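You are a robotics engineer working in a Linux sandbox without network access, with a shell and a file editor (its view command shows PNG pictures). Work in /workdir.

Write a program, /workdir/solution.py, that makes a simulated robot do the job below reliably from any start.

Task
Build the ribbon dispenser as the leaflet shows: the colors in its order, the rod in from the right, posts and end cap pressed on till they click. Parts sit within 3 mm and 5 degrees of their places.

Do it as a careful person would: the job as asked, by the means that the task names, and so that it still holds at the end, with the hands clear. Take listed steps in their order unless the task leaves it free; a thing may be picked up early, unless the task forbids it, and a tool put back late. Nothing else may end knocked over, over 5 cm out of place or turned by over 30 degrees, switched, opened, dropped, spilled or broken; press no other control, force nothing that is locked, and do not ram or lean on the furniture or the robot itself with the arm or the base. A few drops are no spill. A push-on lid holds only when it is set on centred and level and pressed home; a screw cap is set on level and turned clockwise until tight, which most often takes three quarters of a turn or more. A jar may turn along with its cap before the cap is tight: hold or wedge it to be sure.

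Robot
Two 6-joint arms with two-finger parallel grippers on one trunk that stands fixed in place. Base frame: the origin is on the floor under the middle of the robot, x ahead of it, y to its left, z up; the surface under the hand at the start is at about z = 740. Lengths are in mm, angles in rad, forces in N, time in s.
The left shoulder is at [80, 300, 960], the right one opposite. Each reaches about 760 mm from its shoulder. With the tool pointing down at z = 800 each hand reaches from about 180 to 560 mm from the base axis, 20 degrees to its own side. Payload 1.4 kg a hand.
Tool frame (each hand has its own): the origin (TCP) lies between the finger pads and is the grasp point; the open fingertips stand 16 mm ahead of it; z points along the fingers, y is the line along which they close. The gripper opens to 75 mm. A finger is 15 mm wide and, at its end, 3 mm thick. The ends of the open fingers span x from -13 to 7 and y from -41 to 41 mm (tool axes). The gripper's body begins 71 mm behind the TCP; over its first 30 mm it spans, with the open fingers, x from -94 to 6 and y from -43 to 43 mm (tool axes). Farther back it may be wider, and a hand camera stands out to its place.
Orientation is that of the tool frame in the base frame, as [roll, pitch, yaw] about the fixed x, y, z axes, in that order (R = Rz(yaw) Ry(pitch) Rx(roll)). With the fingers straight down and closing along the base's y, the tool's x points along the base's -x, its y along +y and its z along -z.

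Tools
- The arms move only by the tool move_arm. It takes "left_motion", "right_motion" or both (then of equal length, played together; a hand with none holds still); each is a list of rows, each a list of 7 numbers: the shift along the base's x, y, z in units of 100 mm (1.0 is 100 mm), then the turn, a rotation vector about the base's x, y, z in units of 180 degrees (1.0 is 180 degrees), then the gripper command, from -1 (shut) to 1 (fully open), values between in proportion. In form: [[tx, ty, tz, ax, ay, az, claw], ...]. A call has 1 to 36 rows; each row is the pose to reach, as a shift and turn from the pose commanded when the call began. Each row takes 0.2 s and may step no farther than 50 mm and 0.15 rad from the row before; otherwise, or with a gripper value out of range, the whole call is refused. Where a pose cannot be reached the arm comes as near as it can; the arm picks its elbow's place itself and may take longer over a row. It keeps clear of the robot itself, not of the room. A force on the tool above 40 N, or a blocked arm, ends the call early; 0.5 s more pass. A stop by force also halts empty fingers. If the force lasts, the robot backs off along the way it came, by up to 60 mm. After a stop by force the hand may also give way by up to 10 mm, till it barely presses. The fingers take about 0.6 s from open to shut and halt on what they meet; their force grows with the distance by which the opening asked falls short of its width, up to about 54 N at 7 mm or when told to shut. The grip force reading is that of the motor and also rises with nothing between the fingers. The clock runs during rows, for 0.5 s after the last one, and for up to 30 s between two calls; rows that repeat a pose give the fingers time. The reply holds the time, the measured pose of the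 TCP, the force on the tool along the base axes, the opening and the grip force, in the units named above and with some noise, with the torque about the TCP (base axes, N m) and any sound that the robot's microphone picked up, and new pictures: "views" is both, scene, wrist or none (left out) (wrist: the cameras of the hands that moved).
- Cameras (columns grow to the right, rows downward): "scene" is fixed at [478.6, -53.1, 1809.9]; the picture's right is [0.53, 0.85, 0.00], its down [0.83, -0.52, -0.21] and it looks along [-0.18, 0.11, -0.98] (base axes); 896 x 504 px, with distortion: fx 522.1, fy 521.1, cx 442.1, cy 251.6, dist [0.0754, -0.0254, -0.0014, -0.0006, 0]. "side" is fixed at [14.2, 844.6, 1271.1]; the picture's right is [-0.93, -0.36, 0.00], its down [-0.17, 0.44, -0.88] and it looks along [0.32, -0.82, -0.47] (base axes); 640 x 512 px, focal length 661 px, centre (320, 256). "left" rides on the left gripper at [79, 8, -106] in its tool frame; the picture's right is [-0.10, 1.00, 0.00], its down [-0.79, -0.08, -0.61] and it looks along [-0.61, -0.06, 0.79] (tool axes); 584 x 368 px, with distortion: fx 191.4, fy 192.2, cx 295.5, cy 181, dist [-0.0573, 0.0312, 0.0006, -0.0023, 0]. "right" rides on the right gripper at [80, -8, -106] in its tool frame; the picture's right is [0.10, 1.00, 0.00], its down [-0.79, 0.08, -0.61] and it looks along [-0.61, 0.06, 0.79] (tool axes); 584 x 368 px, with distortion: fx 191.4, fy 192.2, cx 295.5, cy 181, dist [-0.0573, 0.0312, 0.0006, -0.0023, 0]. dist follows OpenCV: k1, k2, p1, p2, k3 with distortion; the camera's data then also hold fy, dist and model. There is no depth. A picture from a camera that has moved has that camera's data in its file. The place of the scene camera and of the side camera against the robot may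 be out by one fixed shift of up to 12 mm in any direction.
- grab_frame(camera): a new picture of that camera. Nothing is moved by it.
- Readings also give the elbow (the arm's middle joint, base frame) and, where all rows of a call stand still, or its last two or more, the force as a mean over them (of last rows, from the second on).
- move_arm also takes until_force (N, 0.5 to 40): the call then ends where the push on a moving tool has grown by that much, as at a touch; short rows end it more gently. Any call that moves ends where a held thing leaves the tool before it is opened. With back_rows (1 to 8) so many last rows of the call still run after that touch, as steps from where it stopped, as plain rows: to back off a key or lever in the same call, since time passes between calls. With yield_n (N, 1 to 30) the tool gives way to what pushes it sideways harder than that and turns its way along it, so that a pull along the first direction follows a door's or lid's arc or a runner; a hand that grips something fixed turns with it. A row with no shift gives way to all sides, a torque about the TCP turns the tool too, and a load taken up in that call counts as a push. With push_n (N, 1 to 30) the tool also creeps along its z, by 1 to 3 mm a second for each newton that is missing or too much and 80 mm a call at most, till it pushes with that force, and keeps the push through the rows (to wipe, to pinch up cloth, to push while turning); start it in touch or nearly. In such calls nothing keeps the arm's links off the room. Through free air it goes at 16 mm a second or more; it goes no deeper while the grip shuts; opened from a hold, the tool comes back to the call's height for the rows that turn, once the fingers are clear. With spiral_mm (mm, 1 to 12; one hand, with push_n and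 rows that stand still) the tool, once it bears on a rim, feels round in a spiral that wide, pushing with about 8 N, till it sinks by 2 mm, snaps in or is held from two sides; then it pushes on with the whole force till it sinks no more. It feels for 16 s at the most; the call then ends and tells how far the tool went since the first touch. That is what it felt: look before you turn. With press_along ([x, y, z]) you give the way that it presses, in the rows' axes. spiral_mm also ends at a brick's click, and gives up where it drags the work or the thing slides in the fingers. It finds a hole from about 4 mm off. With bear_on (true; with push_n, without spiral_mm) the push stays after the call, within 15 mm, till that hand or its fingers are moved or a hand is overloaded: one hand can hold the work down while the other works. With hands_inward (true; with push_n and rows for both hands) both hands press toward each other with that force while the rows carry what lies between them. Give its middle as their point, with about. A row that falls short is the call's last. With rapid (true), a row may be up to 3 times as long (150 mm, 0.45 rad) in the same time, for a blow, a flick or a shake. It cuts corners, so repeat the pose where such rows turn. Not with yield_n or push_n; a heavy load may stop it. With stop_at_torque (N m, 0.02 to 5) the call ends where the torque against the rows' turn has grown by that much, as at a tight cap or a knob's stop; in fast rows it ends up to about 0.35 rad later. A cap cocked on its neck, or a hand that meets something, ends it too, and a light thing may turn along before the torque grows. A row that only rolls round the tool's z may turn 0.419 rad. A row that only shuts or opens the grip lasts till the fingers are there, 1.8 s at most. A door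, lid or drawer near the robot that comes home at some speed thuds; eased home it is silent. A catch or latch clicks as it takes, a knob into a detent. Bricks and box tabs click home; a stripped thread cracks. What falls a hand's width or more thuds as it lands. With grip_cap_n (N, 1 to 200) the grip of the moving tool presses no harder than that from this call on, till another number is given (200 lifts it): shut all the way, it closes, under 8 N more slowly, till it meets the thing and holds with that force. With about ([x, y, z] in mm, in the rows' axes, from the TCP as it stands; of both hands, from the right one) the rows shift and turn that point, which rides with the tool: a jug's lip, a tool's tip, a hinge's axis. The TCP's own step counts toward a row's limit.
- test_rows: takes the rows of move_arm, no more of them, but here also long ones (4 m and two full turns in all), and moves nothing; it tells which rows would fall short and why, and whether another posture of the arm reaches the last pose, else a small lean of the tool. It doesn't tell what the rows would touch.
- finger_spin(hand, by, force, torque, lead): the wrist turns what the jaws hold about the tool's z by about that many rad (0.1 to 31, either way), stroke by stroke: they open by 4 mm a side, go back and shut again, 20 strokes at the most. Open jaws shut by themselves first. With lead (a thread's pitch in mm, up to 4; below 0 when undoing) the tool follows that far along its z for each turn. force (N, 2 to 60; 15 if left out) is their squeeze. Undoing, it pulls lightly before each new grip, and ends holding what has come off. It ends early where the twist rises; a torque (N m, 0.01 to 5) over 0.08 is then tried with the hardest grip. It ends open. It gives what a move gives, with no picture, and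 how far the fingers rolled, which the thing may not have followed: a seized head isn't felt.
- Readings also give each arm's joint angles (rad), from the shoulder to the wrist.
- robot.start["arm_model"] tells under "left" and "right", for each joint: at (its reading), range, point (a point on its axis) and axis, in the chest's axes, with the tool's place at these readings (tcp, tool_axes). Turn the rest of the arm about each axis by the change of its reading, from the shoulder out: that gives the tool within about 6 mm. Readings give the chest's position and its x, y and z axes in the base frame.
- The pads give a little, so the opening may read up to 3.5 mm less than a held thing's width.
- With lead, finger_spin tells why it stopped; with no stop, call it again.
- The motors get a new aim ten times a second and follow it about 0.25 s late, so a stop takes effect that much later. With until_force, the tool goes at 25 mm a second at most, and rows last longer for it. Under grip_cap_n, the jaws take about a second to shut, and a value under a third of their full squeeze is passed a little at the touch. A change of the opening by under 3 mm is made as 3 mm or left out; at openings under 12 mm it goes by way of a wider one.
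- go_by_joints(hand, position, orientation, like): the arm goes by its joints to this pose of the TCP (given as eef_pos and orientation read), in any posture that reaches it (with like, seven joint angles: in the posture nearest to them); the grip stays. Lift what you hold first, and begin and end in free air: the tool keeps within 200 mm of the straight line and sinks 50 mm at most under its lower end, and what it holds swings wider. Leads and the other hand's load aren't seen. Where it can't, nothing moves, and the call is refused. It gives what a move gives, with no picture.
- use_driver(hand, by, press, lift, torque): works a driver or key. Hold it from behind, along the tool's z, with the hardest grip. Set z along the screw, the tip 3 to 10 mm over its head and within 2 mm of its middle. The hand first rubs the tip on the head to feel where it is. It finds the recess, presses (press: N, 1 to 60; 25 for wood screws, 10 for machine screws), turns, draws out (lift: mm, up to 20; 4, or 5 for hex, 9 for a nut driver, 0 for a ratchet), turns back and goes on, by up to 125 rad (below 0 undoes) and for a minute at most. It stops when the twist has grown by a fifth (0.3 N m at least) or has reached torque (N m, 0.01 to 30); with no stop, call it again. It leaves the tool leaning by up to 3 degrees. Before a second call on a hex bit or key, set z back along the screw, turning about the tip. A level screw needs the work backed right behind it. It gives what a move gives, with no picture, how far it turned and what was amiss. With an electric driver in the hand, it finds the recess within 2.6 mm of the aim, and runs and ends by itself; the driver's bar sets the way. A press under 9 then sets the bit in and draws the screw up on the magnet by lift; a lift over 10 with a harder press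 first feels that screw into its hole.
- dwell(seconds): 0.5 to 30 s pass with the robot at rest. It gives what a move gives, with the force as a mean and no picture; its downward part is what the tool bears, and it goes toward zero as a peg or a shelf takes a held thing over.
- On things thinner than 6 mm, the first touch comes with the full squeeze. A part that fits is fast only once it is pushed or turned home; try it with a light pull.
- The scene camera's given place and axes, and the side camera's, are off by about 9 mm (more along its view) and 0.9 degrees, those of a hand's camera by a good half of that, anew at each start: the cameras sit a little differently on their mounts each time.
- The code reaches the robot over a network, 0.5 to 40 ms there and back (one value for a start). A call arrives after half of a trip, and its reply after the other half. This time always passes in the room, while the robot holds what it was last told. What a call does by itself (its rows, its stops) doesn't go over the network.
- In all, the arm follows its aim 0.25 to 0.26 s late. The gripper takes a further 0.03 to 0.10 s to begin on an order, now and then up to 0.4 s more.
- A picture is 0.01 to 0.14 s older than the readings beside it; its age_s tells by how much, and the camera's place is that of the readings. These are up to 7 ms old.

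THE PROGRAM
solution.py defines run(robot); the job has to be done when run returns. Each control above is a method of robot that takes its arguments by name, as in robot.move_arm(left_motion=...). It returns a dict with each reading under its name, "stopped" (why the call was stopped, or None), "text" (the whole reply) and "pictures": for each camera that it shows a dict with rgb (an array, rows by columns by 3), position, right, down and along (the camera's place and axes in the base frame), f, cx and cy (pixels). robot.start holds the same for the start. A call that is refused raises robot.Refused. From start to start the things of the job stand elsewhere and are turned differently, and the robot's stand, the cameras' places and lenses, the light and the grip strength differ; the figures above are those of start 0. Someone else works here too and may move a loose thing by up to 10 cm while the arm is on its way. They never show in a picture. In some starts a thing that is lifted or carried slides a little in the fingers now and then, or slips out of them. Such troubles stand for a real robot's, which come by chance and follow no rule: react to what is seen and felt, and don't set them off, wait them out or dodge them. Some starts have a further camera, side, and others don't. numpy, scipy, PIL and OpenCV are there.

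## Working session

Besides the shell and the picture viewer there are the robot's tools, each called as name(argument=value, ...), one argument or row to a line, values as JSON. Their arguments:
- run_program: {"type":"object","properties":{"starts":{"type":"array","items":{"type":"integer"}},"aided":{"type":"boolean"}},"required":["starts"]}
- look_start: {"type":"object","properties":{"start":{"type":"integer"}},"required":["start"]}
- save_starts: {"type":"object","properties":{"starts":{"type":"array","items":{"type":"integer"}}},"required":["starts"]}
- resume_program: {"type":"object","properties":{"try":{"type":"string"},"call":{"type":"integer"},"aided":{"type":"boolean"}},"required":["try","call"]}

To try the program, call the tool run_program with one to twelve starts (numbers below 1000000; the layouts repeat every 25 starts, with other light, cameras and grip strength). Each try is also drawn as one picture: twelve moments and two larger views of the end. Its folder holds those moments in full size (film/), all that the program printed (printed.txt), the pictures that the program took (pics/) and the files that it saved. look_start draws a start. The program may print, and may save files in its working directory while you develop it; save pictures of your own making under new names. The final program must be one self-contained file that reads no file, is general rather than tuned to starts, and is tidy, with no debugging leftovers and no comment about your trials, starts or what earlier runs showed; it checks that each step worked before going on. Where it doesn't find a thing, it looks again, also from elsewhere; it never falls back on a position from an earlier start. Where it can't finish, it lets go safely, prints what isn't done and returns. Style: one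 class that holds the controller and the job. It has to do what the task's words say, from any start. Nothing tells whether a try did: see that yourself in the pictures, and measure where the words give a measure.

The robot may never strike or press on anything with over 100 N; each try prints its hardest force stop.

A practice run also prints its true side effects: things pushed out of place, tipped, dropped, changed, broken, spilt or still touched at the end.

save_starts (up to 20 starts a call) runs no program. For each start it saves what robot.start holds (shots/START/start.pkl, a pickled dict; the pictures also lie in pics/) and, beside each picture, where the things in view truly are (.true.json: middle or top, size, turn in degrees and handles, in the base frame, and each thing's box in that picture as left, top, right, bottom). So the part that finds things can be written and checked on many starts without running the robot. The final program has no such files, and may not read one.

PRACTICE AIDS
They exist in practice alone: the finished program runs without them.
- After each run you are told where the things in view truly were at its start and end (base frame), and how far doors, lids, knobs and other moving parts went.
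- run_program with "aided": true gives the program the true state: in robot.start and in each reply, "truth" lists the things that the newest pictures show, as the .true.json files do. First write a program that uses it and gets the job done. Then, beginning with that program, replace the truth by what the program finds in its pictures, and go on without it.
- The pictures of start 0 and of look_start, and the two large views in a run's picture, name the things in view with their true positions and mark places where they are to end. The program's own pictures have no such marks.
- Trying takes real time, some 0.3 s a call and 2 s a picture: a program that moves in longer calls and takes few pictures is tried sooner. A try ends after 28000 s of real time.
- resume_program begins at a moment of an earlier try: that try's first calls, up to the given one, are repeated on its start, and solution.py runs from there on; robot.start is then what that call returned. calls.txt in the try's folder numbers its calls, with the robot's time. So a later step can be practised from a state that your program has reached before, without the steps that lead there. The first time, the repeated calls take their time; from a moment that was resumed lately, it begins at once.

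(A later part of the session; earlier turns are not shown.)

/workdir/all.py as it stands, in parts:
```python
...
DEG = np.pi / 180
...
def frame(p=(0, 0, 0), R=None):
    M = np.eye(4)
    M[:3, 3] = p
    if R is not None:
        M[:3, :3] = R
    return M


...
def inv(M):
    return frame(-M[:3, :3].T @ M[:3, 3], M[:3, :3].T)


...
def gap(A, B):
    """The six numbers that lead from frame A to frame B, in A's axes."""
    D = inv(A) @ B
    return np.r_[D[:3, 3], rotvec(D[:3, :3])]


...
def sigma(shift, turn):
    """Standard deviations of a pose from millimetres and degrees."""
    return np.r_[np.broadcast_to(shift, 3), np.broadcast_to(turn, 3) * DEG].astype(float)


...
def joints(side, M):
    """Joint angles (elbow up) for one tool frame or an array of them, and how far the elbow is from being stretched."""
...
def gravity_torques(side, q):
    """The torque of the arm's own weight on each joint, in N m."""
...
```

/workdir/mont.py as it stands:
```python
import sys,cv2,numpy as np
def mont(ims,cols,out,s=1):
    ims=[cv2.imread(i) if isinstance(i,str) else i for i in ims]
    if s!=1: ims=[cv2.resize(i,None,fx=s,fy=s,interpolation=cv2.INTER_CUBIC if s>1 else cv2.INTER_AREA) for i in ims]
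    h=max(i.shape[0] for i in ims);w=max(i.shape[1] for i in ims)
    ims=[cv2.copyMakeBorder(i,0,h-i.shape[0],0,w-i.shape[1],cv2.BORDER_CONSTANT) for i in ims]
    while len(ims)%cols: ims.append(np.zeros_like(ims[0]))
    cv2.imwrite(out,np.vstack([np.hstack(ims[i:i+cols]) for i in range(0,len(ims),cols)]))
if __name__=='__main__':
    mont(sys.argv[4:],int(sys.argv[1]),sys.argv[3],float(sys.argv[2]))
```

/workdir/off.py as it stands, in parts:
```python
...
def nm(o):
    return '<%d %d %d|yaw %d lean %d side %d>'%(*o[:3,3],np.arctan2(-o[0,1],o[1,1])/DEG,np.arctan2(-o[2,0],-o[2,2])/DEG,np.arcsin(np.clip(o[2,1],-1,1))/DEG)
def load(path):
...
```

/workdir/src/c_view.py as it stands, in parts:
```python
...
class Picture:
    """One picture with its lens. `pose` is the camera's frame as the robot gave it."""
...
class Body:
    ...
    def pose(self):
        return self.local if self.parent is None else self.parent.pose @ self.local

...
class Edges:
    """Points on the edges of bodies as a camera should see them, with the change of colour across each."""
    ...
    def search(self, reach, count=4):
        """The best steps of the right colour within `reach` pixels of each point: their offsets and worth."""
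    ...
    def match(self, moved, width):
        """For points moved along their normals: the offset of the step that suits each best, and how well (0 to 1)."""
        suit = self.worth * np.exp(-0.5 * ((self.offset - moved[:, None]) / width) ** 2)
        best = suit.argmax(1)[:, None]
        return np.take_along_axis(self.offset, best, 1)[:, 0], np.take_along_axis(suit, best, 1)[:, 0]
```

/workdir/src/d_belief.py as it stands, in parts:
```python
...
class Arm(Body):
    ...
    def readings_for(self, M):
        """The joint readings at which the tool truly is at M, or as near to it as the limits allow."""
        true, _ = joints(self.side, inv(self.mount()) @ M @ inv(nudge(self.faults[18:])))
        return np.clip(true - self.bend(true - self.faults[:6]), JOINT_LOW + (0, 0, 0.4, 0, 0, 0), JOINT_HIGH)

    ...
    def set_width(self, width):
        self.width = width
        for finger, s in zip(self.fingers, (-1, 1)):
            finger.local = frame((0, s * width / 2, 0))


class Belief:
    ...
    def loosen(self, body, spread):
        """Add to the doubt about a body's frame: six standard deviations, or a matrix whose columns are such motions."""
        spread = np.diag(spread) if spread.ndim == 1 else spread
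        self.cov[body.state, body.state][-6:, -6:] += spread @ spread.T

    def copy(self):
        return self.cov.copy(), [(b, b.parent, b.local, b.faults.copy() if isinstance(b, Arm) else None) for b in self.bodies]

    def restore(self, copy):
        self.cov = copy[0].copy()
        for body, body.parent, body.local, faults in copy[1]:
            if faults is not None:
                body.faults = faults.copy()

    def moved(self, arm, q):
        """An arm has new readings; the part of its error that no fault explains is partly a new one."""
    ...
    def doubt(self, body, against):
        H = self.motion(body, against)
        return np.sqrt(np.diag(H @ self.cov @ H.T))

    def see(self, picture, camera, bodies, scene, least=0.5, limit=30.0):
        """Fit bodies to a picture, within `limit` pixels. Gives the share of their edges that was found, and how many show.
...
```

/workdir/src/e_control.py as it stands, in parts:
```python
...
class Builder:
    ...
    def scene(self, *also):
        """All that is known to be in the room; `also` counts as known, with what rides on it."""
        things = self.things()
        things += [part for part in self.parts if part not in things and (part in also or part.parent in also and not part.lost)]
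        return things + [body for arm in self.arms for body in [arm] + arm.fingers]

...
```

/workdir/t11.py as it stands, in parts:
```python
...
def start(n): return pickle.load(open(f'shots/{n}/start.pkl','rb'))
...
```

```bash
cd /workdir && cut -c1-170 runs/018_start8/log.txt | grep -n -A400 '222 356s fit rod' | grep -v ' off 17' | cut -d- -f2- | cut -c1-150 | head -90; ls runs/018_start8 | tr '\n' ' '
```

```text
268:222 356s fit rod
222 356s prepare rod rod
  plan -> (right <100 0 8|yaw 0 lean -10 side 0> 22 <425 -41 804|yaw -86 lean -10 side 0> None) 0.0s
222 356s take right rod <100 0 8|yaw 0 lean -10 side 0> 22 16
    v55 r [rod] rod 9 bar8 rod8 rod7 end 8 
        truth rod end cap [336, -293, 759] 177.0 90
    shut 20.4 53.9
        truth spool rod [479, -226, 777] 176.0 90
        truth spool rod [429, -154, 791] -177.0 90
    v56 r [base,rod] rod 9 bar7 rod6 rod6 end 9 
        truth spool rod [429, -157, 788] -162.0 92
231 374s insert right rod <425 -41 804|yaw -86 lean -10 side 0>
      off 216.0 [ 0.  -1.5 -3.9] F [ 0.6 -0.8 -0.5]
        truth spool rod [430, -147, 790] -162.0 92
  vantage -> (inf None) 0.1s
    v57 r [base,rod] rod 9 bar7 rod6 rod7 end 8 
        truth spool rod [430, -136, 785] -149.0 95
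    v58 r [base,rod] rod 9 bar7 rod6 rod6 end 9 
      off 194.2 [ 0.  -0.4  6.1] F [ 1.2 -0.7 -0.8]
        truth spool rod [430, -136, 782] -142.0 97
      off 193.5 [0.  0.5 0. ] F [ 0.2  0.2 -1.2]
        truth spool rod [429, -129, 782] -141.0 97
      off 186.4 [ 0.   0.3 -1. ] F [-1.2 -1.3 -0.4]
        truth dispenser base [396, 70, 758] -85.0 0
        truth pink ribbon spool [410, 136, 794] 6.0 90
        truth green ribbon spool [413, 93, 794] 5.0 90
        truth yellow ribbon spool [417, 50, 794] 5.0 90
        truth purple ribbon spool [421, 12, 794] 0.0 90
        truth spool rod [429, -119, 780] -146.0 96
        truth brass guide post [346, 10, 781] 155.0 0
        truth spool rod [431, -118, 780] -148.0 95
        truth spool rod [430, -118, 778] -153.0 95
        truth spool rod [429, -143, 793] 180.0 89
HALT the rod does not find its way in
        truth spool rod [427, -143, 833] 180.0 89
300 500s set_down right <266 -98 759|yaw 89 lean 0 side 0> <266 -201 747|yaw 90 lean -177 side 0>
        truth spool rod [239, -197, 882] -10.0 92
        truth spool rod [263, -191, 762] 11.0 92
    v59 r [rod] base1 rod 9 bar7 rod1 rod2 rod1 divi0 divi1 gree0 purp6 yell7 
        truth spool rod [263, -191, 748] 11.0 92
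    v60 find rod True [393.7 -49.6 747.2] z [0.04, -0.0, 1.0] x [-0.99, -0.11, 0.04] 0.3s [(26, 7, 65), (15, 6, 76), (15, 6, 70)] [4]
    v60 r [rod] base9 rod 9 bar8 divi7 divi8 purp8 yell8 
307 515s fit rod
307 515s prepare rod rod
  plan -> (left <99 0 11|yaw 0 lean 0 side 0> 22 <262 -122 762|yaw -90 lean 2 side 0> <262 -23 747|yaw -90 lean -177 side 0>) 0.3s
307 515s take left rod <99 0 11|yaw 0 lean 0 side 0> 22
307 515s park right
    v61 l [rod] base8 rod 9 post1 post10 
    shut 0.0 38.1
HALT the fingers did not close on the rod
HALT the fingers did not close on the rod
315 541s fit rod
315 541s prepare rod rod
  vantage -> (2.4 <387 -40 838|yaw -150 lean 0 side 0>) 0.1s
  vantage -> (2.4 <385 -59 803|yaw 90 lean 29 side 0>) 0.0s
    v62 find rod True [205.7 200.5 747.4] z [-0.01, -0.04, 1.0] x [0.06, 1.0, 0.04] 0.6s [(17, 10, 17), (14, 8, 23), (10, 7, 22)] [4]
    v62 l [rod] base9 spoo8 rod 9 bar8 divi3 divi8 divi8 divi9 divi8 gree7 pink7 purp6 yell7 end 9 post0 post9 
  vantage -> (3.5 <215 218 884|yaw -150 lean 0 side 0>) 0.1s
  vantage -> (3.2 <239 155 817|yaw 135 lean 42 side 0>) 0.0s
317 543s park left
    v63 find rod False [206.1 196.2 747.4] z [-0.02, -0.07, 1.0] x [0.09, 0.99, 0.07] 0.2s [(16, 8, 27)] [24, 30]
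    v63 r [rod] base9 spoo9 rod8 rod7 
  plan -> (left <97 -2 10|yaw 0 lean 10 side 14> 22 <274 -140 762|yaw -90 lean 12 side 0> <274 -43 747|yaw -90 lean -177 side 0>) 0.2s
320 558s take left rod <97 -2 10|yaw 0 lean 10 side 14> 22
320 558s park right
    v64 l [rod] spoo9 
    shut 0.0 42.0
HALT the fingers did not close on the rod
HALT the fingers did not close on the rod
327 577s fit rod
327 577s prepare rod rod
  vantage -> (2.0 <225 194 801|yaw 29 lean 0 side 0>) 0.0s
  vantage -> (3.2 <240 151 818|yaw 135 lean 42 side 0>) 0.0s
    v65 find rod True [322.3  67.4 747.3] z [-0.01, -0.04, 1.0] x [-0.12, 0.99, 0.04] 0.9s [(59, 8, 90), (52, 8, 77), (39, 7, 89)] [4]
    v65 l [rod] base8 spoo8 rod0 divi4 divi9 divi8 gree7 purp7 yell7 post1 post8 
HALT no hand can bring the rod to its place
HALT no hand can bring the rod to its place
329 582s fit rod
329 582s prepare rod rod
HALT no hand can bring the rod to its place
HALT no hand can bring the rod to its place
329 582s fit rod
329 582s prepare rod rod
HALT no hand can bring the rod to its place
HALT no hand can bring the rod to its place
,*a)
           ~~~~~~~~~~~~~~~^^^^^^^^^
  File "solution.py", line 1881, in attempt
    raise trouble
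  File "solution.py", line 1878, in attempt
calls.txt film film.png log.txt pics printed.txt solution.py state0012.pkl state0052.pkl state0067.pkl state0084.pkl state0098.pkl state0113.pkl state0128.pkl state0143.pkl state0159.pkl state0180.pkl state0195.pkl state0209.pkl state0222.pkl v001.jpg v002.jpg v003.jpg v004.jpg v005.jpg v006.jpg v007.jpg v008.jpg v009.jpg v010.jpg v011.jpg v012.jpg v013.jpg v014.jpg v015.jpg v016.jpg v017.jpg v018.jpg v019.jpg v020.jpg v021.jpg v022.jpg v023.jpg v024.jpg v025.jpg v026.jpg v027.jpg v028.jpg v029.jpg v030.jpg v031.jpg v032.jpg v033.jpg v034.jpg v035.jpg v036.jpg v037.jpg v038.jpg v039.jpg v040.jpg v041.jpg v042.jpg v043.jpg v044.jpg v045.jpg v046.jpg v047.jpg v048.jpg v049.jpg v050.jpg v051.jpg v052.jpg v053.jpg v054.jpg v055.jpg v056.jpg v057.jpg v058.jpg v059.jpg v060.jpg v061.jpg v062.jpg v063.jpg v064.jpg v065.jpg 
```

```bash
cd /workdir && rm -f tmp/a.png; python3 mont.py 2 0.65 tmp/a.png runs/018_start8/v055.jpg runs/018_start8/v056.jpg runs/018_start8/v057.jpg runs/018_start8/v058.jpg
```

```text
(no output)
```

View /workdir/tmp/a.png

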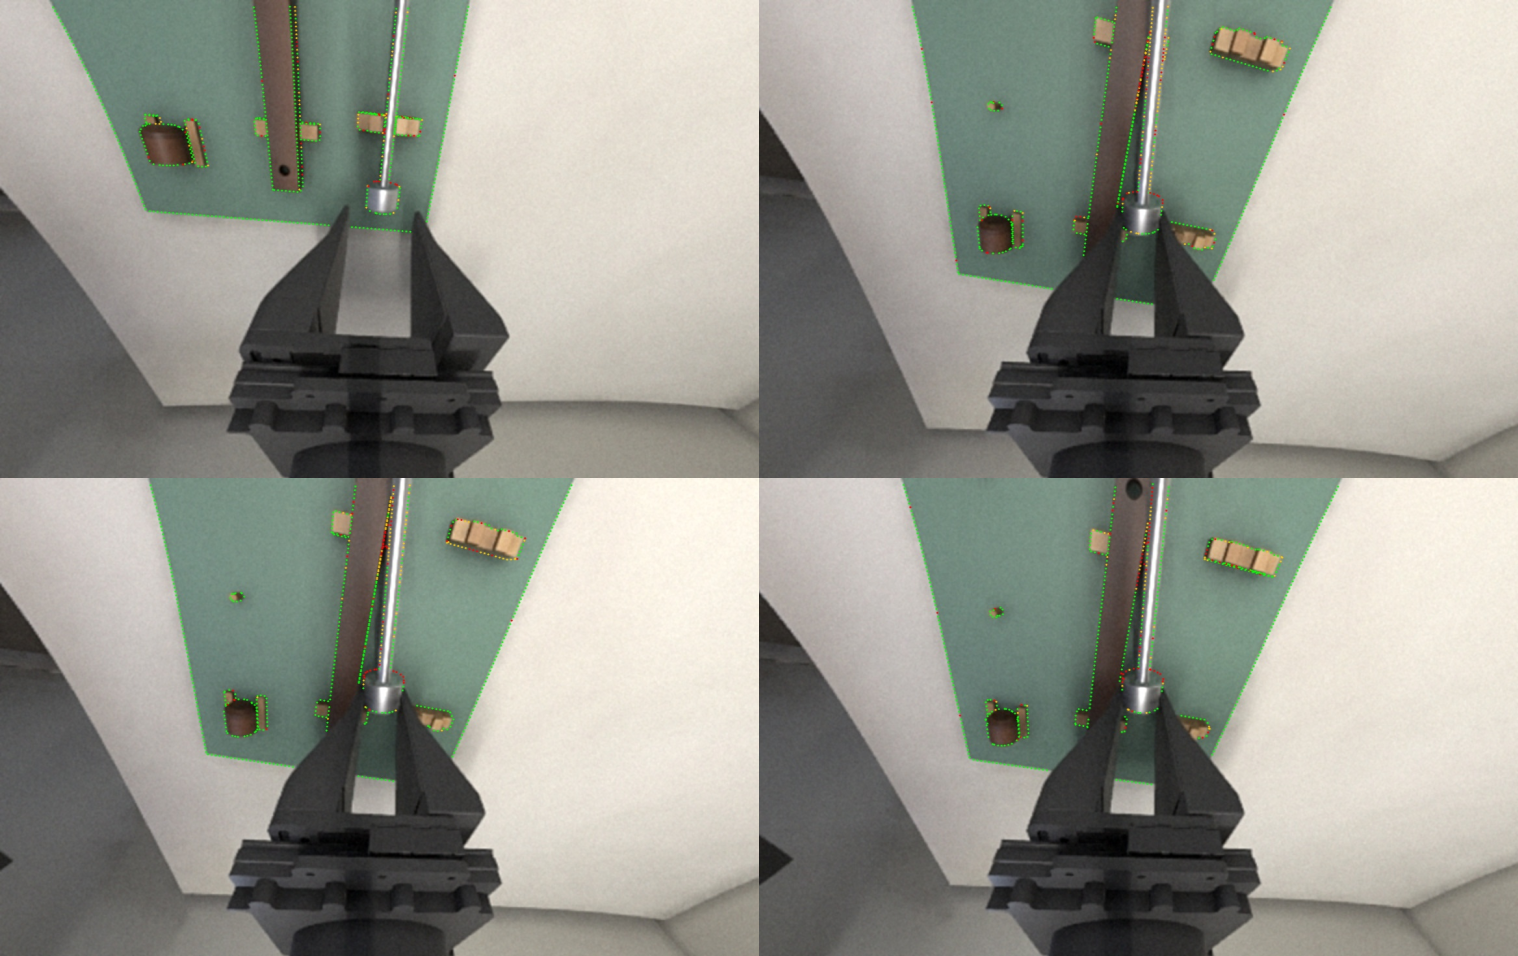

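```bash
cd /workdir && cat > lg.sh <<'E'
#!/bin/sh
# compact log: lg.sh run [from-pattern] [lines]
cut -c1-${W:-150} runs/$1/log.txt | awk -v p="$2" 'p==""||$0~p{f=1} f' | grep -v '^    v[0-9]* [lrs] \[' | grep -v '^       \[' | grep -v "${X:-truth}" | grep -v ' prepare \| vantage -> ([0-9]\|park \| shut ' | sed 's/ doubt.*//; s/ F \[.*//; s/yaw //g; s/lean //g; s/side //g' | head -${3:-200}
E
chmod +x lg.sh; ./lg.sh 018_start17 "" 75 | grep -v 'off \|insert\|take \|plan '; echo ....; ./lg.sh 018_start17 "prepare post" 170
```

```text
    v1 find rod board True [ 539.9 -252.5  740. ] z [-0.0, 0.0, 1.0] x [0.39, -0.92, 0.0] 1.6s [(282, 9, 401)] []
    v1 find spool board True [504.5 316.6 740. ] z [0.0, -0.0, 1.0] x [-0.16, -0.99, -0.0] 1.8s [(253, 9, 357)] []
    v1 find base True [543.6  12.2 740. ] z [-0.0, -0.0, 1.0] x [0.99, -0.11, 0.0] 0.7s [(135, 8, 241), (45, 6, 244)] []
    v1 find post True [ 517.4 -282.1  756.1] z [-0.97, -0.26, 0.0] x [-0.0, -0.0, -1.0] 0.7s [(5, 7, 13), (4, 7, 10), (4, 6, 15)] []
    v1 find post True [ 462.9 -249.2  756. ] z [0.74, -0.67, 0.0] x [0.0, -0.0, -1.0] 0.5s [(7, 7, 15), (5, 7, 15), (3, 6, 10)] []
    v2 find rod board True [ 554.4 -253.   740. ] z [-0.0, -0.0, 1.0] x [0.41, -0.91, -0.0] 0.8s [(294, 9, 375), (191, 9, 231), (108, 6, 467)] [252, 3
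    v3 find base False [554.   11.2 740. ] z [0.0, -0.0, 1.0] x [0.99, -0.11, -0.0] 0.4s [(154, 8, 220), (149, 8, 219), (89, 7, 239)] [204, 30]
    v4 find spool board True [523.6 315.5 740. ] z [0.0, -0.0, 1.0] x [-0.17, -0.99, -0.0] 1.7s [(579, 9, 796), (242, 9, 330)] [319, 30]
12 34s place_base
  site -> <458 8 740|-90 -180 0> 0.0s
  site -> <458 8 740|-90 -180 0> 0.0s
38 71s fit divider
    misfit divider [ 0.2 -0.   0. ] [ 0.  -0.2 -0.4]
54 98s fit divider
    misfit divider [ 0.1  0.  -0. ] [-0.  -0.1 -0.2]
69 118s fit divider
    misfit divider [ 0.2 -0.  -0. ] [ 0.  -0.1 -0.5]
84 140s fit divider
    misfit divider [-0.  0.  0.] [-0.   0.1 -0.1]
100 164s fit divider
    misfit divider [-0.1 -0.  -0. ] [-0.  -1.1 -0.4]
116 188s fit pink spool
    misfit pink spool [ 2.5 -0.2 -0.2] [-0.  -0.1  0.2]
132 210s fit green spool
HALT the hand does not get to the green spool
139 224s fit green spool
    v33 find green spool False [568.2 210.2 775.9] z [0.0, 0.01, 1.0] x [-0.18, -0.98, 0.01] 0.4s [(57, 7, 130), (18, 6, 143), (14, 6, 139)] [79, 30]
....
    v46 find post False [ 529.6 -283.4  755.7] z [-0.95, -0.3, 0.0] x [-0.0, -0.0, -1.0] 0.6s [(21, 9, 27), (20, 9, 27), (18, 8, 26)] [27, 30]
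  plan -> (right <-7 0 4|180 -40 0> 16 <552 -139 769|-90 -20 0> <552 -135 763|0 -180 0>) 0.6s
196 312s take right post <-7 0 4|180 -40 0> 16
202 322s set_down right <552 -139 769|-90 -20 0> <552 -135 763|0 -180 0>
    v49 find post False [ 553.3 -138.8  763.2] z [0.01, 0.01, 1.0] x [0.0, 1.0, -0.01] 0.4s [(9, 7, 19)] [16, 30]
  plan -> (right <0 3 4|-75 19 0> 16 <406 87 785|76 20 0> None) 0.0s
    v50 find post False [ 478.6 -248.6  756.2] z [0.67, -0.75, 0.01] x [0.01, -0.01, -1.0] 0.4s [(18, 8, 30), (13, 7, 29), (12, 7, 30)] [19, 30]
  plan -> (right <-9 0 -1|0 69 0> 16 <417 -181 764|-30 50 0> <424 -185 763|0 -180 0>) 0.3s
212 342s take right post <-9 0 -1|0 69 0> 16
217 349s set_down right <417 -181 764|-30 50 0> <424 -185 763|0 -180 0>
    v53 find post False [ 421.1 -183.1  763.1] z [-0.01, 0.0, 1.0] x [0.86, -0.5, 0.01] 0.4s [(28, 9, 34), (27, 9, 36), (13, 8, 27)] [41, 30]
  plan -> (right <0 -3 4|75 19 0> 16 <408 -78 785|16 19 0> None) 0.0s
223 360s fit rod
  plan -> (right <99 -5 9|0 0 29> 22 <480 -89 806|-88 0 0> None) 0.0s
223 360s take right rod <99 -5 9|0 0 29> 22 16
231 375s insert right rod <480 -89 806|-88 0 0>
      off 215.7 [ 0.  -1.6 -4.5]
      off 194.8 [ 0.   0.4 -0.9]
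      off 183.4 [0.  0.3 0.1]
      off 141.0 [ 0.  -1.2 -1.3]
      off 98.9 [ 0.  -0.1  0.2]
      off 58.1 [ 0.  -0.4 -0.6]
      off 15.5 [ 0.  -0.7 -1.1]
    misfit rod [ 0. -0. -0.] [0. 0. 0.]
247 401s fit end cap
  plan -> (right <0 0 13|0 0 0> 22 <584 8 763|-90 -10 14> <587 10 750|-90 -180 0>) 0.6s
247 401s take right end cap <0 0 13|0 0 0> 22
254 412s set_down right <584 8 763|-90 -10 14> <587 10 750|-90 -180 0>
    v63 find end cap False [591.6  11.7 750.9] z [-0.26, -0.01, 0.97] x [0.04, -1.0, -0.0] 0.4s [(31, 10, 34), (30, 10, 33), (30, 9, 33)] [44, 30]
  plan -> (left <-4 1 6|-180 -30 15> 22 <475 113 801|91 -29 0> None) 0.5s
261 426s take left end cap <-4 1 6|-180 -30 15> 22 16
HALT the end cap lies otherwise than was thought
266 441s fit end cap
  plan -> (left <-6 0 11|-180 -30 0> 22 <475 115 806|91 -29 0> None) 1.2s
266 441s take left end cap <-6 0 11|-180 -30 0> 22 16
HALT the base has been moved
280 462s set_down left <573 56 762|90 -30 0> <573 49 750|-90 -180 0>
    v70 find end cap False [571.9  48.9 750.9] z [-0.0, -0.0, 1.0] x [-0.01, -1.0, -0.0] 0.4s [(30, 10, 33), (29, 9, 33), (28, 9, 33)] [42, 30]
286 471s fit end cap
  plan -> (left <-5 0 8|-180 -30 0> 22 <457 120 803|97 -29 0> None) 0.7s
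286 471s take left end cap <-5 0 8|-180 -30 0> 22 16
294 484s take right rod <104 -3 5|0 -40 29> 22.0 13
HALT the rod is not where it was
298 490s set_down left <588 34 759|89 -30 0> <588 29 750|-90 -180 0>
    v76 find end cap False [584.3  30.1 750.9] z [-0.01, -0.0, 1.0] x [0.02, -1.0, -0.0] 0.4s [(34, 10, 37), (33, 9, 39), (33, 9, 38)] [46, 30]
304 500s fit end cap
  plan -> (left <-5 0 8|-180 -30 0> 22 <456 119 803|97 -29 0> None) 0.4s
304 500s take left end cap <-5 0 8|-180 -30 0> 22 16
312 514s take right rod <104 -3 5|0 -40 29> 22.0 13
    v79 find rod False [470.7  11.6 793.9] z [0.5, 0.01, 0.86] x [0.12, -0.99, -0.06] 0.2s [(5, 6, 28)] [11, 30]
322 526s insert left end cap <456 119 803|97 -29 0>
      off 40.1 [0.  1.  0.4]
      off 21.0 [0.  2.3 0.2]
      off 16.3 [0.  2.5 1.7]
      off 14.2 [ 0.   1.4 -3.1]
      off 15.3 [ 0.  -0.5 -1.7]
      off 16.8 [0.  0.3 0.1]
      off 14.2 [ 0.   1.5 -2.1]
      off 16.2 [ 0.  -1.1  0.2]
      off 14.4 [ 0.   1.3 -2.9]
      off 15.8 [ 0.  -0.1  0.6]
      off 10.8 [ 0.  -1.2 -2.7]
      off 16.9 [ 0.  -1.3  0.7]
      off 10.4 [ 0.  -1.3 -2.5]
339 546s press left end cap
   ! 343 heard: snap
    misfit end cap [ 1.4 -0.9 -0.1] [ 0. -0.  0.]
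350 562s fit post
  plan -> (right <0 -3 4|105 19 0> 16 <386 87 785|22 20 0> None) 0.1s
350 562s take right post <0 -3 4|105 19 0> 16 16
358 581s insert right post <386 87 785|22 20 0>
      off 30.5 [-1.7 -0.2  0. ]
      off 15.1 [-0.3 -1.4  0. ]
      off 9.7 [ 0.4 -0.3  0. ]
      off 3.5 [ 0.6 -0.3  0. ]
363 587s press right post
   ! 366 heard: snap
    misfit post [0.  0.  0.3] [-0.1  0.1  0. ]
370 596s fit post
  plan -> (right <0 3 4|-75 19 0> 16 <407 -79 785|22 20 0> None) 0.0s
370 596s take right post <0 3 4|-75 19 0> 16 16
380 612s insert right post <407 -79 785|22 20 0>
      off 36.0 [-0.5  0.9  0. ]
      off 13.2 [-0.8  0.9  0. ]
      off 2.8 [ 0.3 -0.3  0. ]
384 617s press right post
   ! 387 heard: snap
    misfit post [-0.1 -0.  -0.3] [ 0. -0. -0.]
391 627s fit bar
  plan -> (right <0 0 8|180 0 0> 18 <399 4 797|97 0 0> None) 0.0s
391 627s take right bar <0 0 8|180 0 0> 18 16
398 640s insert right bar <399 4 797|97 0 0>
      off 28.5 [-0.9  1.5  0. ]
      off 13.1 [-1.4 -0.4  0. ]
      off 9.0 [-0.1 -1.1  0. ]
      off 3.2 [ 0.2 -0.7  0. ]
    misfit bar [-0.2  0.1  0.4] [ 0.  -0.2 -0.2]
406 649s inspect
HALT the bar is not where it was
412 671s inspect
    v98 find bar False [398.8   3.7 790.3] z [-0.01, -0.0, 1.0] x [0.12, -0.99, -0.0] 0.1s [(23, 6, 101)] [34, 30]
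HALT the yellow spool is not where it was
415 682s inspect
    v99 find yellow spool False [469.1  -9.3 794.2] z [0.26, 0.01, 0.96] x [0.13, -0.99, -0.02] 0.1s [(11, 6, 65)] [18, 30]
    misfit divider [ 0.3 -0.3  0.1] [ 0.1 -0.2  0.1]
    misfit divider [-0.2 -0.4 -0. ] [ 0.4 -0.   0.4]
    misfit divider [ 0.2 -0.   0.2] [ 0.6 -0.4 -0.2]
    misfit divider [ 0.2 -0.3  0. ] [-0.1  0.1  0.2]
    misfit divider [ 0.8 -0.1  0.2] [-0.   0.5  0. ]
    misfit pink spool [3.4 0.2 0.4] [ 0.  -0.7 -0.6]
    misfit green spool [0.8 0.1 0.3] [ 0.  -0.2 -0.4]
    misfit yellow spool [ 1.  -0.3  0.6] [ 0.   0.2 -0.9]
    misfit purple spool [-1.5  1.4  0.3] [ 0.   1.2 -0.1]
    misfit rod [ 0.9 -0.3 -0.1] [ 0.  -0.  -0.1]
    misfit end cap [ 2.5 -0.7 -0.4] [-0.  -0.7 -0.1]
    misfit post [ 0.   0.2 -0.2] [ 0.2  0.4 -0. ]
    misfit post [-0.1 -0.  -0.2] [ 0. -0.  0.]
    misfit bar [1.2 0.  1.2] [ 7.4  0.  -0.2]
420 695s adjust pink spool
HALT the pink spool is out of reach
420 695s adjust pink spool
HALT the pink spool is out of reach
420 695s adjust pink spool
HALT the pink spool is out of reach
420 695s adjust pink spool
HALT the pink spool is out of reach
420 695s adjust pink spool
HALT the pink spool is out of reach
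420 695s adjust pink spool
HALT the pink spool is out of reach
Traceback (most recent call last):
  File "solution.py", line 2019, in run
    else: x.build()
          ~~~~~~~^^
  File "solution.py", line 1888, in build
    self.assemble()
    ~~~~~~~~~~~~~^^
  File "solution.py", line 1903, in assemble
    self.attempt(self.adjust, seat)
    ~~~~~~~~~~~~^^^^^^^^^^^^^^^^^^^
  File "solution.py", line 1989, in attempt
    return super().attempt(step,*a)
           ~~~~~~~~~~~~~~~^^^^^^^^^
  File "solution.py", line 1881, in attempt
    raise trouble
  File "solution.py", line 1878, in attempt
    return step(*arguments)
  File "solution.py", line 1995, in g
    try: r=f(s,*a,**k)
           ~^^^^^^^^^^
  File "solution.py", line 1848, in adjust
    raise Halt(f"the {part.name} is out of reach")
<run_path>.Halt: the pink spool is out of reach

    misfit divider [ 0.3 -0.3  0.1] [ 0.1 -0.2  0.1]
    misfit divider [-0.2 -0.4 -0. ] [ 0.4 -0.   0.4]
    misfit divider [ 0.2 -0.   0.2] [ 0.6 -0.4 -0.2]
    misfit divider [ 0.2 -0.3  0. ] [-0.1  0.1  0.2]
    misfit divider [ 0.8 -0.1  0.2] [-0.   0.5  0. ]
    misfit pink spool [3.4 0.2 0.4] [ 0.  -0.7 -0.6]
    misfit green spool [0.8 0.1 0.3] [ 0.  -0.2 -0.4]
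    misfit yellow spool [ 1.  -0.3  0.6] [ 0.   0.2 -0.9]
    misfit purple spool [-1.5  1.4  0.3] [ 0.   1.2 -0.1]
    misfit rod [ 0.9 -0.3 -0.1] [ 0.  -0.  -0.1]
    misfit end cap [ 2.5 -0.7 -0.4] [-0.  -0.7 -0.1]
    misfit post [ 0.   0.2 -0.2] [ 0.2  0.4 -0. ]
    misfit post [-0.1 -0.  -0.2] [ 0. -0.  0.]
    misfit bar [1.2 0.  1.2] [ 7.4  0.  -0.2]
END 14 100 pictures, cpu 49.926769433
```

```bash
cd /workdir && cut -c1-160 runs/018_start17/log.txt | awk '/fit pink/{f=1} /prepare post/{f=0} f' | grep -v 'prepare\|plan' | head -48; echo ...; cut -c1-160 runs/018_start17/log.txt | awk '/fit rod/{f=1} /286 471s/{f=0} f' | grep -v 'prepare\|plan\|vantage' | head -90
```

```text
116 188s fit pink spool
116 188s take left pink spool <0 -14 28|yaw 90 lean 20 side 0> 30 16
    v28 l [pink] base8 spoo8 rod 8 rod8 divi9 divi8 gree8 pink8 purp8 yell7 
    shut 29.4 56.4
        truth pink ribbon spool [580, 275, 797] -29.0 91
        truth pink ribbon spool [476, 69, 858] -174.0 91
    v29 l [base,pink] base8 base8 spoo9 rod 9 bar8 rod8 divi8 divi9 divi9 divi10 divi8 gree8 pink8 pink8 purp8 yell7 end 8 
125 202s insert left pink spool <469 69 834|yaw 1 lean 4 side 0>
      off 64.1 [ 1.4 -3.1  0. ] F [-1.2 -0.6  0.4]
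        truth pink ribbon spool [479, 70, 846] -177.0 90
    v30 l [base,pink] base8 base8 spoo9 rod 9 bar9 rod7 divi9 divi9 divi9 divi9 divi9 gree8 pink8 purp8 yell7 end 8 
      off 51.9 [ 1.  -0.5  0. ] F [ 0.2  0.  -0.8]
        truth pink ribbon spool [481, 70, 834] -178.0 90
      off 40.1 [0.1 1.4 0. ] F [ 1.7 -0.6  0. ]
        truth pink ribbon spool [481, 70, 807] -177.0 90
        truth pink ribbon spool [479, 68, 794] -178.0 90
    v31 l [base,pink] base8 base8 spoo9 rod 9 bar9 rod8 divi9 divi8 divi9 divi2 divi9 gree8 pink8 purp7 yell7 end 8 
    misfit pink spool [ 2.5 -0.2 -0.2] [-0.  -0.1  0.2] doubt [0.3 0.3 0.2 0.  0.5 0.6]
132 210s fit green spool
132 210s take left green spool <1 -2 10|yaw -180 lean 9 side -15> 56 16
    v32 l [gree] spoo9 gree7 gree7 purp8 yell8 
HALT the hand does not get to the green spool
139 224s fit green spool
  vantage -> (4.9 <531 162 812|yaw 45 lean 29 side 0>) 0.2s
  vantage -> (6.7 <492 142 869|yaw 45 lean 42 side 0>) 0.1s
    v33 find green spool False [568.2 210.2 775.9] z [0.0, 0.01, 1.0] x [-0.18, -0.98, 0.01] 0.4s [(57, 7, 130), (18, 6, 143), (14, 6, 139)] [79, 30]
    v33 l [gree] base10 spoo9 divi0 divi8 gree7 gree7 pink9 purp6 yell4 
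141 227s take left green spool <1 -2 10|yaw 180 lean 10 side -14> 56 16
    v34 l [gree] spoo9 gree7 gree7 purp8 yell8 
    shut 54.2 55.5
        truth green ribbon spool [569, 211, 796] -10.0 90
        truth green ribbon spool [489, 75, 863] 41.0 90
        truth green ribbon spool [480, 32, 864] 0.0 89
    v35 l [base,gree] base7 base7 rod 9 bar8 divi4 divi1 divi8 gree4 gree4 gree4 gree5 pink7 end 9 
153 252s insert left green spool <477 30 814|yaw -88 lean 10 side 0>
      off 72.8 [-3.9  0.   0. ] F [-1.7  0.8 -1.6]
        truth green ribbon spool [481, 27, 844] -3.0 89
    v36 l [base,gree] base7 base7 rod 9 bar9 divi10 divi3 divi6 divi8 gree5 gree5 pink8 
      off 50.6 [1.6 1.6 0. ] F [ 0.3 -1.1 -0.3]
        truth green ribbon spool [480, 29, 843] 2.0 90
      off 49.7 [-0.7  0.2  0. ] F [-1.   0.6 -0.7]
        truth green ribbon spool [481, 28, 837] 1.0 90
      off 43.4 [0.9 1.  0. ] F [-0.6 -0.5  0. ]
        truth green ribbon spool [481, 27, 806] 0.0 90
        truth green ribbon spool [479, 28, 804] 1.0 90
        truth green ribbon spool [480, 29, 794] 1.0 90
    v37 l [base,gree] base7 base7 rod 9 bar9 divi9 divi7 divi6 divi7 divi8 gree7 gree8 pink7 
    misfit green spool [ 0.9 -0.4 -0. ] [ 0.  -0.7 -0.3] doubt [0.5 0.2 0.3 0.  0.6 0.5]
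...
223 360s fit rod
223 360s take right rod <99 -5 9|yaw 0 lean 0 side 29> 22 16
    v54 r [rod] rod 9 bar8 rod7 rod8 end 8 
    shut 20.4 56.0
        truth spool rod [627, -227, 778] -160.0 89
        truth spool rod [484, -208, 791] -178.0 90
    v55 r [base,rod] rod 9 bar9 rod7 rod7 end 8 
        truth spool rod [485, -209, 786] -175.0 93
231 375s insert right rod <480 -89 806|yaw -88 lean 0 side 0>
      off 215.7 [ 0.  -1.6 -4.5] F [ 0.  -0.4 -1.2]
        truth spool rod [486, -199, 788] -175.0 93
    v56 r [base,rod] rod 9 bar9 rod7 rod6 end 9 
    v57 l [base,rod] base8 spoo9 rod 8 bar6 rod4 rod7 divi8 divi9 divi7 divi9 divi7 gree8 pink8 purp7 yell9 end 8 post7 post9 
        truth spool rod [486, -188, 795] -178.0 90
    v58 r [base,rod] rod 9 bar8 rod7 rod7 
    v59 l [base,rod] base8 base8 spoo9 rod 9 bar9 rod6 rod6 divi9 divi8 divi7 divi9 divi8 gree8 pink8 purp8 yell9 end 9 post9 post8 
      off 194.8 [ 0.   0.4 -0.9] F [ 0.1  0.3 -0.5]
        truth spool rod [486, -177, 796] -178.0 91
      off 183.4 [0.  0.3 0.1] F [ 0.9  0.  -0.7]
        truth spool rod [483, -135, 795] -178.0 90
      off 141.0 [ 0.  -1.2 -1.3] F [-0.3 -0.4 -0.6]
        truth spool rod [483, -93, 797] -178.0 90
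      off 98.9 [ 0.  -0.1  0.2] F [-1.8 -0.9 -0.4]
        truth spool rod [482, -52, 796] -178.0 91
      off 58.1 [ 0.  -0.4 -0.6] F [-0.9 -0.1 -0.1]
        truth spool rod [480, -10, 796] -178.0 91
      off 15.5 [ 0.  -0.7 -1.1] F [-0.9 -0.7 -0.8]
        truth spool rod [480, 8, 795] -178.0 91
        truth spool rod [480, 5, 794] -178.0 90
    v60 r [base,rod] base9 rod 9 divi5 divi8 divi8 purp8 yell8 post9 post9 
    misfit rod [ 0. -0. -0.] [0. 0. 0.] doubt [1.5 0.4 0.3 0.  0.1 0.2]
247 401s fit end cap
247 401s take right end cap <0 0 13|yaw 0 lean 0 side 0> 22
    v61 r [end ] rod 9 bar9 end 9 
    shut 21.0 56.2
        truth rod end cap [527, -350, 781] 6.0 91
254 412s set_down right <584 8 763|yaw -90 lean -10 side 14> <587 10 750|yaw -90 lean -180 side 0>
254 412s park left
        truth rod end cap [588, 13, 791] 34.0 80
        truth dispenser leaflet [841, -6, 873] -90.0 0
    v62 r [end ] base4 rod 8 divi10 divi6 divi9 divi8 divi7 gree8 pink7 purp6 yell6 end 10 post7 
        truth rod end cap [589, 13, 754] 34.0 80
        truth rod end cap [594, 13, 751] -177.0 90
    v63 find end cap False [591.6  11.7 750.9] z [-0.26, -0.01, 0.97] x [0.04, -1.0, -0.0] 0.4s [(31, 10, 34), (30, 10, 33), (30, 9, 33)] [44, 30]
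    v63 r [end ] base4 rod 9 divi10 divi6 divi9 divi9 divi7 gree7 pink7 purp6 yell6 end 10 post7 
261 426s take left end cap <-4 1 6|yaw -180 lean -30 side 15> 22 16
261 426s park right
    v64 l [end ] base1 spoo3 rod 0 divi2 divi5 divi6 divi3 divi5 gree4 pink3 purp3 yell5 end 3 end 10 post0 
    v65 l [end ] base0 spoo0 rod 0 divi3 divi1 divi5 divi3 divi3 gree2 pink1 purp0 yell4 end 4 end 10 
HALT the end cap lies otherwise than was thought
266 441s fit end cap
266 441s take left end cap <-6 0 11|yaw -180 lean -30 side 0> 22 16
        truth dispenser base [448, 11, 758] -82.0 0
        truth pink ribbon spool [460, 73, 794] -172.0 90
        truth green ribbon spool [465, 34, 794] 8.0 90
        truth yellow ribbon spool [470, -8, 794] -172.0 90
        truth purple ribbon spool [477, -48, 794] -172.0 90
        truth spool rod [468, 11, 794] -172.0 90
    v66 l [end ] base1 spoo9 rod 7 divi0 divi1 divi4 divi2 divi2 gree0 pink1 purp0 yell1 end 0 end 9 
    v67 l [end ] base1 spoo9 rod 7 divi0 divi1 divi3 divi1 divi3 gree0 pink1 purp0 yell1 end 9 
    shut 20.6 55.8
        truth rod end cap [593, 13, 764] 178.0 89
        truth rod end cap [473, 143, 795] -175.0 92
    v68 l [base,end ] base1 base8 spoo8 rod7 divi5 divi7 divi8 gree8 pink7 end 9 
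HALT the base has been moved
280 462s set_down left <573 56 762|yaw 90 lean -30 side 0> <573 49 750|yaw -90 lean -180 side 0>
        truth rod end cap [568, 55, 766] -175.0 92
    v69 l [end ] base7 spoo5 divi9 divi9 divi9 divi9 gree8 pink7 purp1 yell8 end 9 
        truth rod end cap [570, 49, 751] -176.0 92
        truth rod end cap [568, 49, 751] -180.0 90
    v70 find end cap False [571.9  48.9 750.9] z [-0.0, -0.0, 1.0] x [-0.01, -1.0, -0.0] 0.4s [(30, 10, 33), (29, 9, 33), (28, 9, 33)] [42, 30]
    v70 l [end ] base7 spoo4 rod 5 divi1 divi8 divi8 divi9 divi9 gree8 pink8 purp7 yell7 end 9 
    misfit rod [ 0.9 -0.3 -0.1] [ 0.  -0.  -0.1] doubt [0.5 0.6 0.4 0.  0.3 0.3]
    misfit end cap [ 2.5 -0.7 -0.4] [-0.  -0.7 -0.1] doubt [0.7 0.3 0.6 0.  0.9 0.6]
    misfit post [ 0.   0.2 -0.2] [ 0.2  0.4 -0. ] doubt [0.4 0.3 0.6 0.8 0.9 0. ]
    misfit post [-0.1 -0.  -0.2] [ 0. -0.  0.] doubt [0.4 0.4 1.5 1.  1.  0. ]
    misfit bar [1.2 0.  1.2] [ 7.4  0.  -0.2] doubt [1.1 0.3 1.  0.7 0.3 0.2]
420 695s adjust pink spool
HALT the pink spool is out of reach
420 695s adjust pink spool
HALT the pink spool is out of reach
420 695s adjust pink spool
HALT the pink spool is out of reach
420 695s adjust pink spool
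HALT the pink spool is out of reach
420 695s adjust pink spool
HALT the pink spool is out of reach
420 695s adjust pink spool
HALT the pink spool is out of reach
Traceback (most recent call last):
```

```bash
cd /workdir && rm -f tmp/a.png; python3 mont.py 2 0.65 tmp/a.png runs/018_start17/v062.jpg runs/018_start17/v064.jpg runs/018_start17/v065.jpg runs/018_start17/v066.jpg; sed -n 260,270p runs/018_start17/calls.txt | cut -c1-250
```

```text
260 426.3 s move_arm
261 426.4 s grab_frame
262 432.9 s move_arm
263 439.6 s move_arm
264 439.6 s grab_frame
265 441.1 s move_arm
266 441.1 s grab_frame
267 443.7 s move_arm
268 447.8 s move_arm
269 447.9 s grab_frame
270 449.1 s move_arm
```

View /workdir/tmp/a.png

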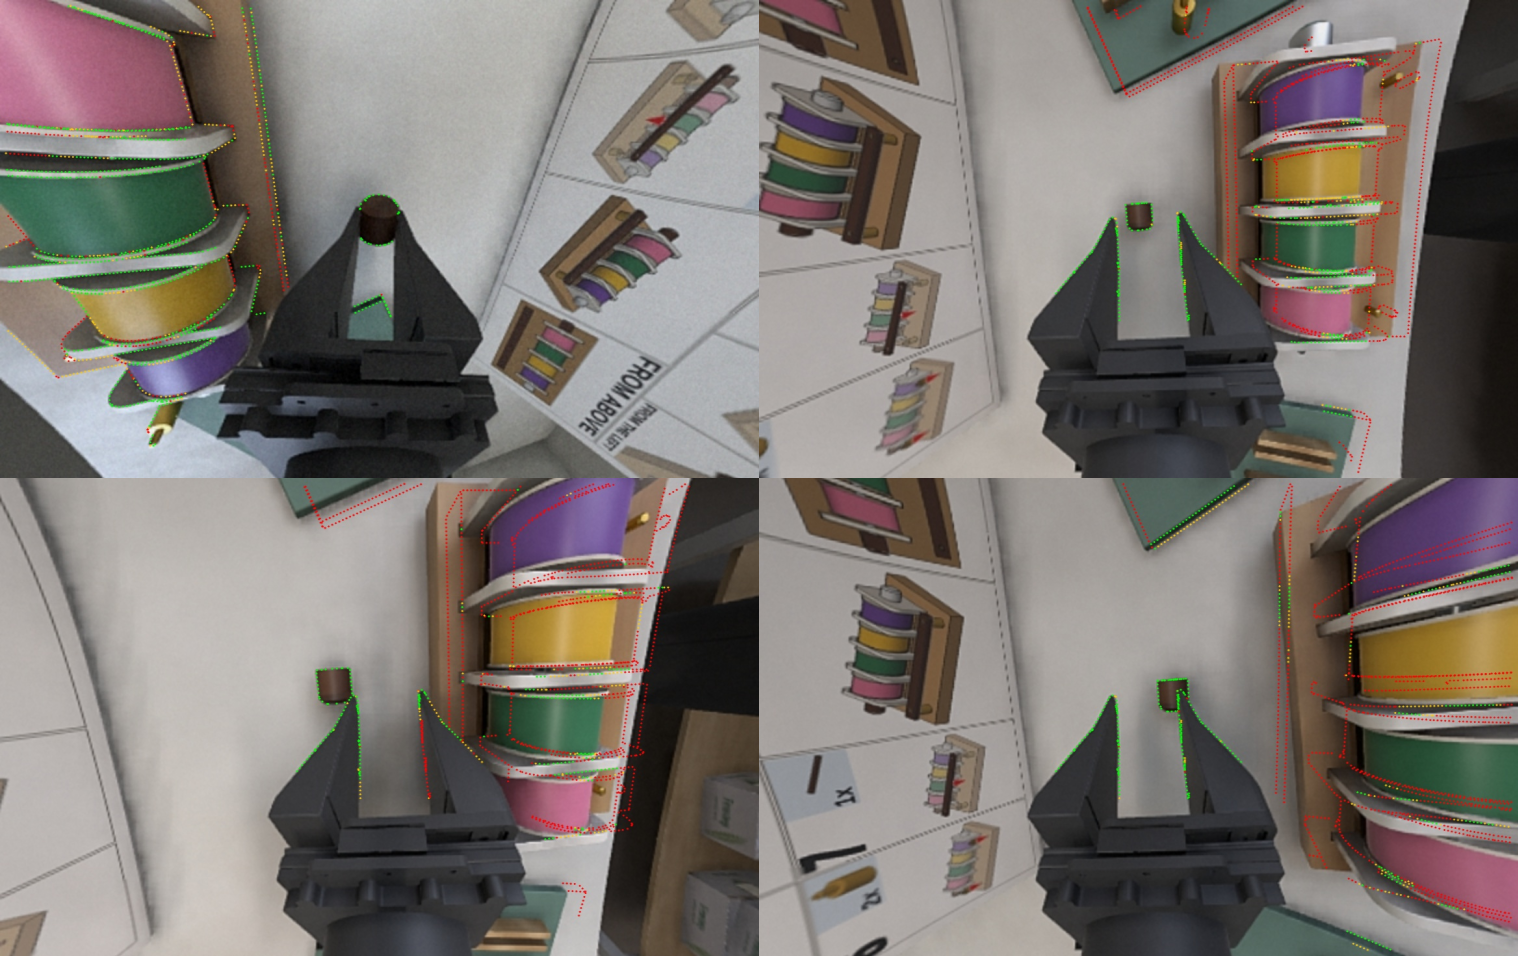

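```bash
cd /workdir && ls runs/018_start17/pics | sed -n '120,140p' | tr '\n' ' '; cat runs/018_start17/pics/$(ls runs/018_start17/pics | grep json | grep -v true | sed -n 64p); cat t16.py | head -30; ls runs/018_start17/*.pkl | tr '\n' ' '
```

```text
270_right.png 271_left.json 271_left.png 273_right.json 273_right.png 274_left.json 274_left.png 284_right.json 284_right.png 286_right.json 286_right.png 295_right.json 295_right.png 299_right.json 299_right.png 303_left.json 303_left.png 305_left.json 305_left.png 308_left.json 308_left.png {"position": [466.4, -5.2, 964.2], "right": [0.9881, 0.1533, 0.0175], "down": [0.1114, -0.7873, 0.6063], "along": [0.1068, -0.5971, -0.7951], "f": 191.4, "cx": 295.5, "cy": 181.0, "fy": 192.2, "dist": [-0.0573, 0.0312, 0.0006, -0.0023, 0], "model": "radial", "age_s": 0.021}from off import *
import glob
x=load(sorted(glob.glob('runs/015_start23/state*.pkl'))[-1])
for p,seat in zip(x.posts,x.seats[-3:-1]):
    print(p.place,p.pose[:3,2],p.sure)
    g=x.ground(p)
    for arm in x.arms:
        c,t=g.holds(arm,p,[p.pose],16);print(arm.name,'take',c[:36])
        c,t=g.holds(arm,p,x.course(seat),9,x.thrust(seat));print(arm.name,'fit',c[:36])
    print(len(x.spots()),len(g.rests(p,x.spots())))
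runs/018_start17/state0012.pkl runs/018_start17/state0038.pkl runs/018_start17/state0054.pkl runs/018_start17/state0069.pkl runs/018_start17/state0084.pkl runs/018_start17/state0100.pkl runs/018_start17/state0116.pkl runs/018_start17/state0132.pkl runs/018_start17/state0162.pkl runs/018_start17/state0180.pkl runs/018_start17/state0194.pkl runs/018_start17/state0209.pkl runs/018_start17/state0223.pkl runs/018_start17/state0247.pkl runs/018_start17/state0350.pkl runs/018_start17/state0370.pkl runs/018_start17/state0391.pkl runs/018_start17/state0406.pkl runs/018_start17/state0420.pkl 
```

```bash
cd /workdir && cat >> off.py <<'E'
import json
def pic(path):
    d=json.load(open(path+'.json'));d['rgb']=cv2.imread(path+'.png')[...,::-1];return Picture(d)
def nominal_mount(run,arm):
    """camera pose in the read tool frame"""
    import glob
    d=pickle.load(open('/workdir/shots/%d/start.pkl'%int(run.split('start')[1]),'rb'))
    T=frame(d[arm.name+'_eef_pos'],Rotation.from_euler('xyz',d[arm.name+'_orientation']).as_matrix())
    return inv(T)@Picture(d['pictures'][arm.name]).pose
def pose_arm(x,run,arm,p):
    x.belief.moved(arm,joints(arm.side,p.pose@inv(nominal_mount(run,arm)))[0])
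def d6(d): return np.r_[d[:3],d[3:]/DEG]
def overlay(x,pic,camera,out,k=2):
    sc=x.scene();E=Edges(pic,camera.pose,[b for b in sc if b.state is not None and b not in x.arms and b is not x.leaflet],sc);E.search(3)
    im=cv2.resize(pic.rgb[...,::-1].astype(np.uint8),None,fx=k,fy=k,interpolation=cv2.INTER_CUBIC)
    o,s=E.match(np.zeros(len(E.pixel)),1.0)
    for p,ss in zip(E.pixel,s):
        q=(p+.5)*k-.5
        cv2.circle(im,tuple(np.round(q*16).astype(int)),14,(0,255,0) if ss>.5 else (0,200,255) if ss>.15 else (0,0,255),-1,cv2.LINE_AA,4)
    cv2.imwrite(out,im)
E
ls runs/018_start17/pics | grep left.png | tr '\n' ' '
cat > t17.py <<'E'
from off import *
run='018_start17'
x=load(f'runs/{run}/state0247.pkl');a=x.left
print('faults',a.faults[:12]*1000,a.faults[12:18]);print('sd',np.sqrt(np.diag(x.belief.cov))[a.state][:12]*1000)
for n in sys.argv[1:]:
    c=x.belief.copy()
    p=pic(f'runs/{run}/pics/{n}_left');pose_arm(x,run,a,p);a.set_width(38)
    print(n,'q',a.q,nm(a.pose),'torque',gravity_torques(1,a.q),'doubt',d6(x.belief.doubt(a,x.rod_board)))
    was=a.pose
    x.belief.loosen(a,sigma(6,2.5))
    print([x.belief.see(p,a.camera,[b],x.scene()) for b in (x.rod_board,x.base,x.spool_board)],d6(gap(was,a.pose)),(a.readings_for(was)-a.q)*1000)
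    x.belief.restore(c)
E

```

```text
000_left.png 011_left.png 015_left.png 050_left.png 057_left.png 059_left.png 067_left.png 069_left.png 075_left.png 078_left.png 085_left.png 087_left.png 093_left.png 096_left.png 102_left.png 105_left.png 111_left.png 113_left.png 121_left.png 123_left.png 129_left.png 132_left.png 139_left.png 142_left.png 149_left.png 152_left.png 157_left.png 160_left.png 168_left.png 170_left.png 181_left.png 184_left.png 191_left.png 193_left.png 199_left.png 201_left.png 211_left.png 213_left.png 219_left.png 221_left.png 226_left.png 271_left.png 274_left.png 303_left.png 305_left.png 308_left.png 310_left.png 319_left.png 322_left.png 326_left.png 328_left.png 333_left.png 341_left.png 345_left.png 347_left.png 352_left.png 366_left.png 371_left.png 377_left.png 393_left.png 455_left.png 462_left.png 464_left.png 
```

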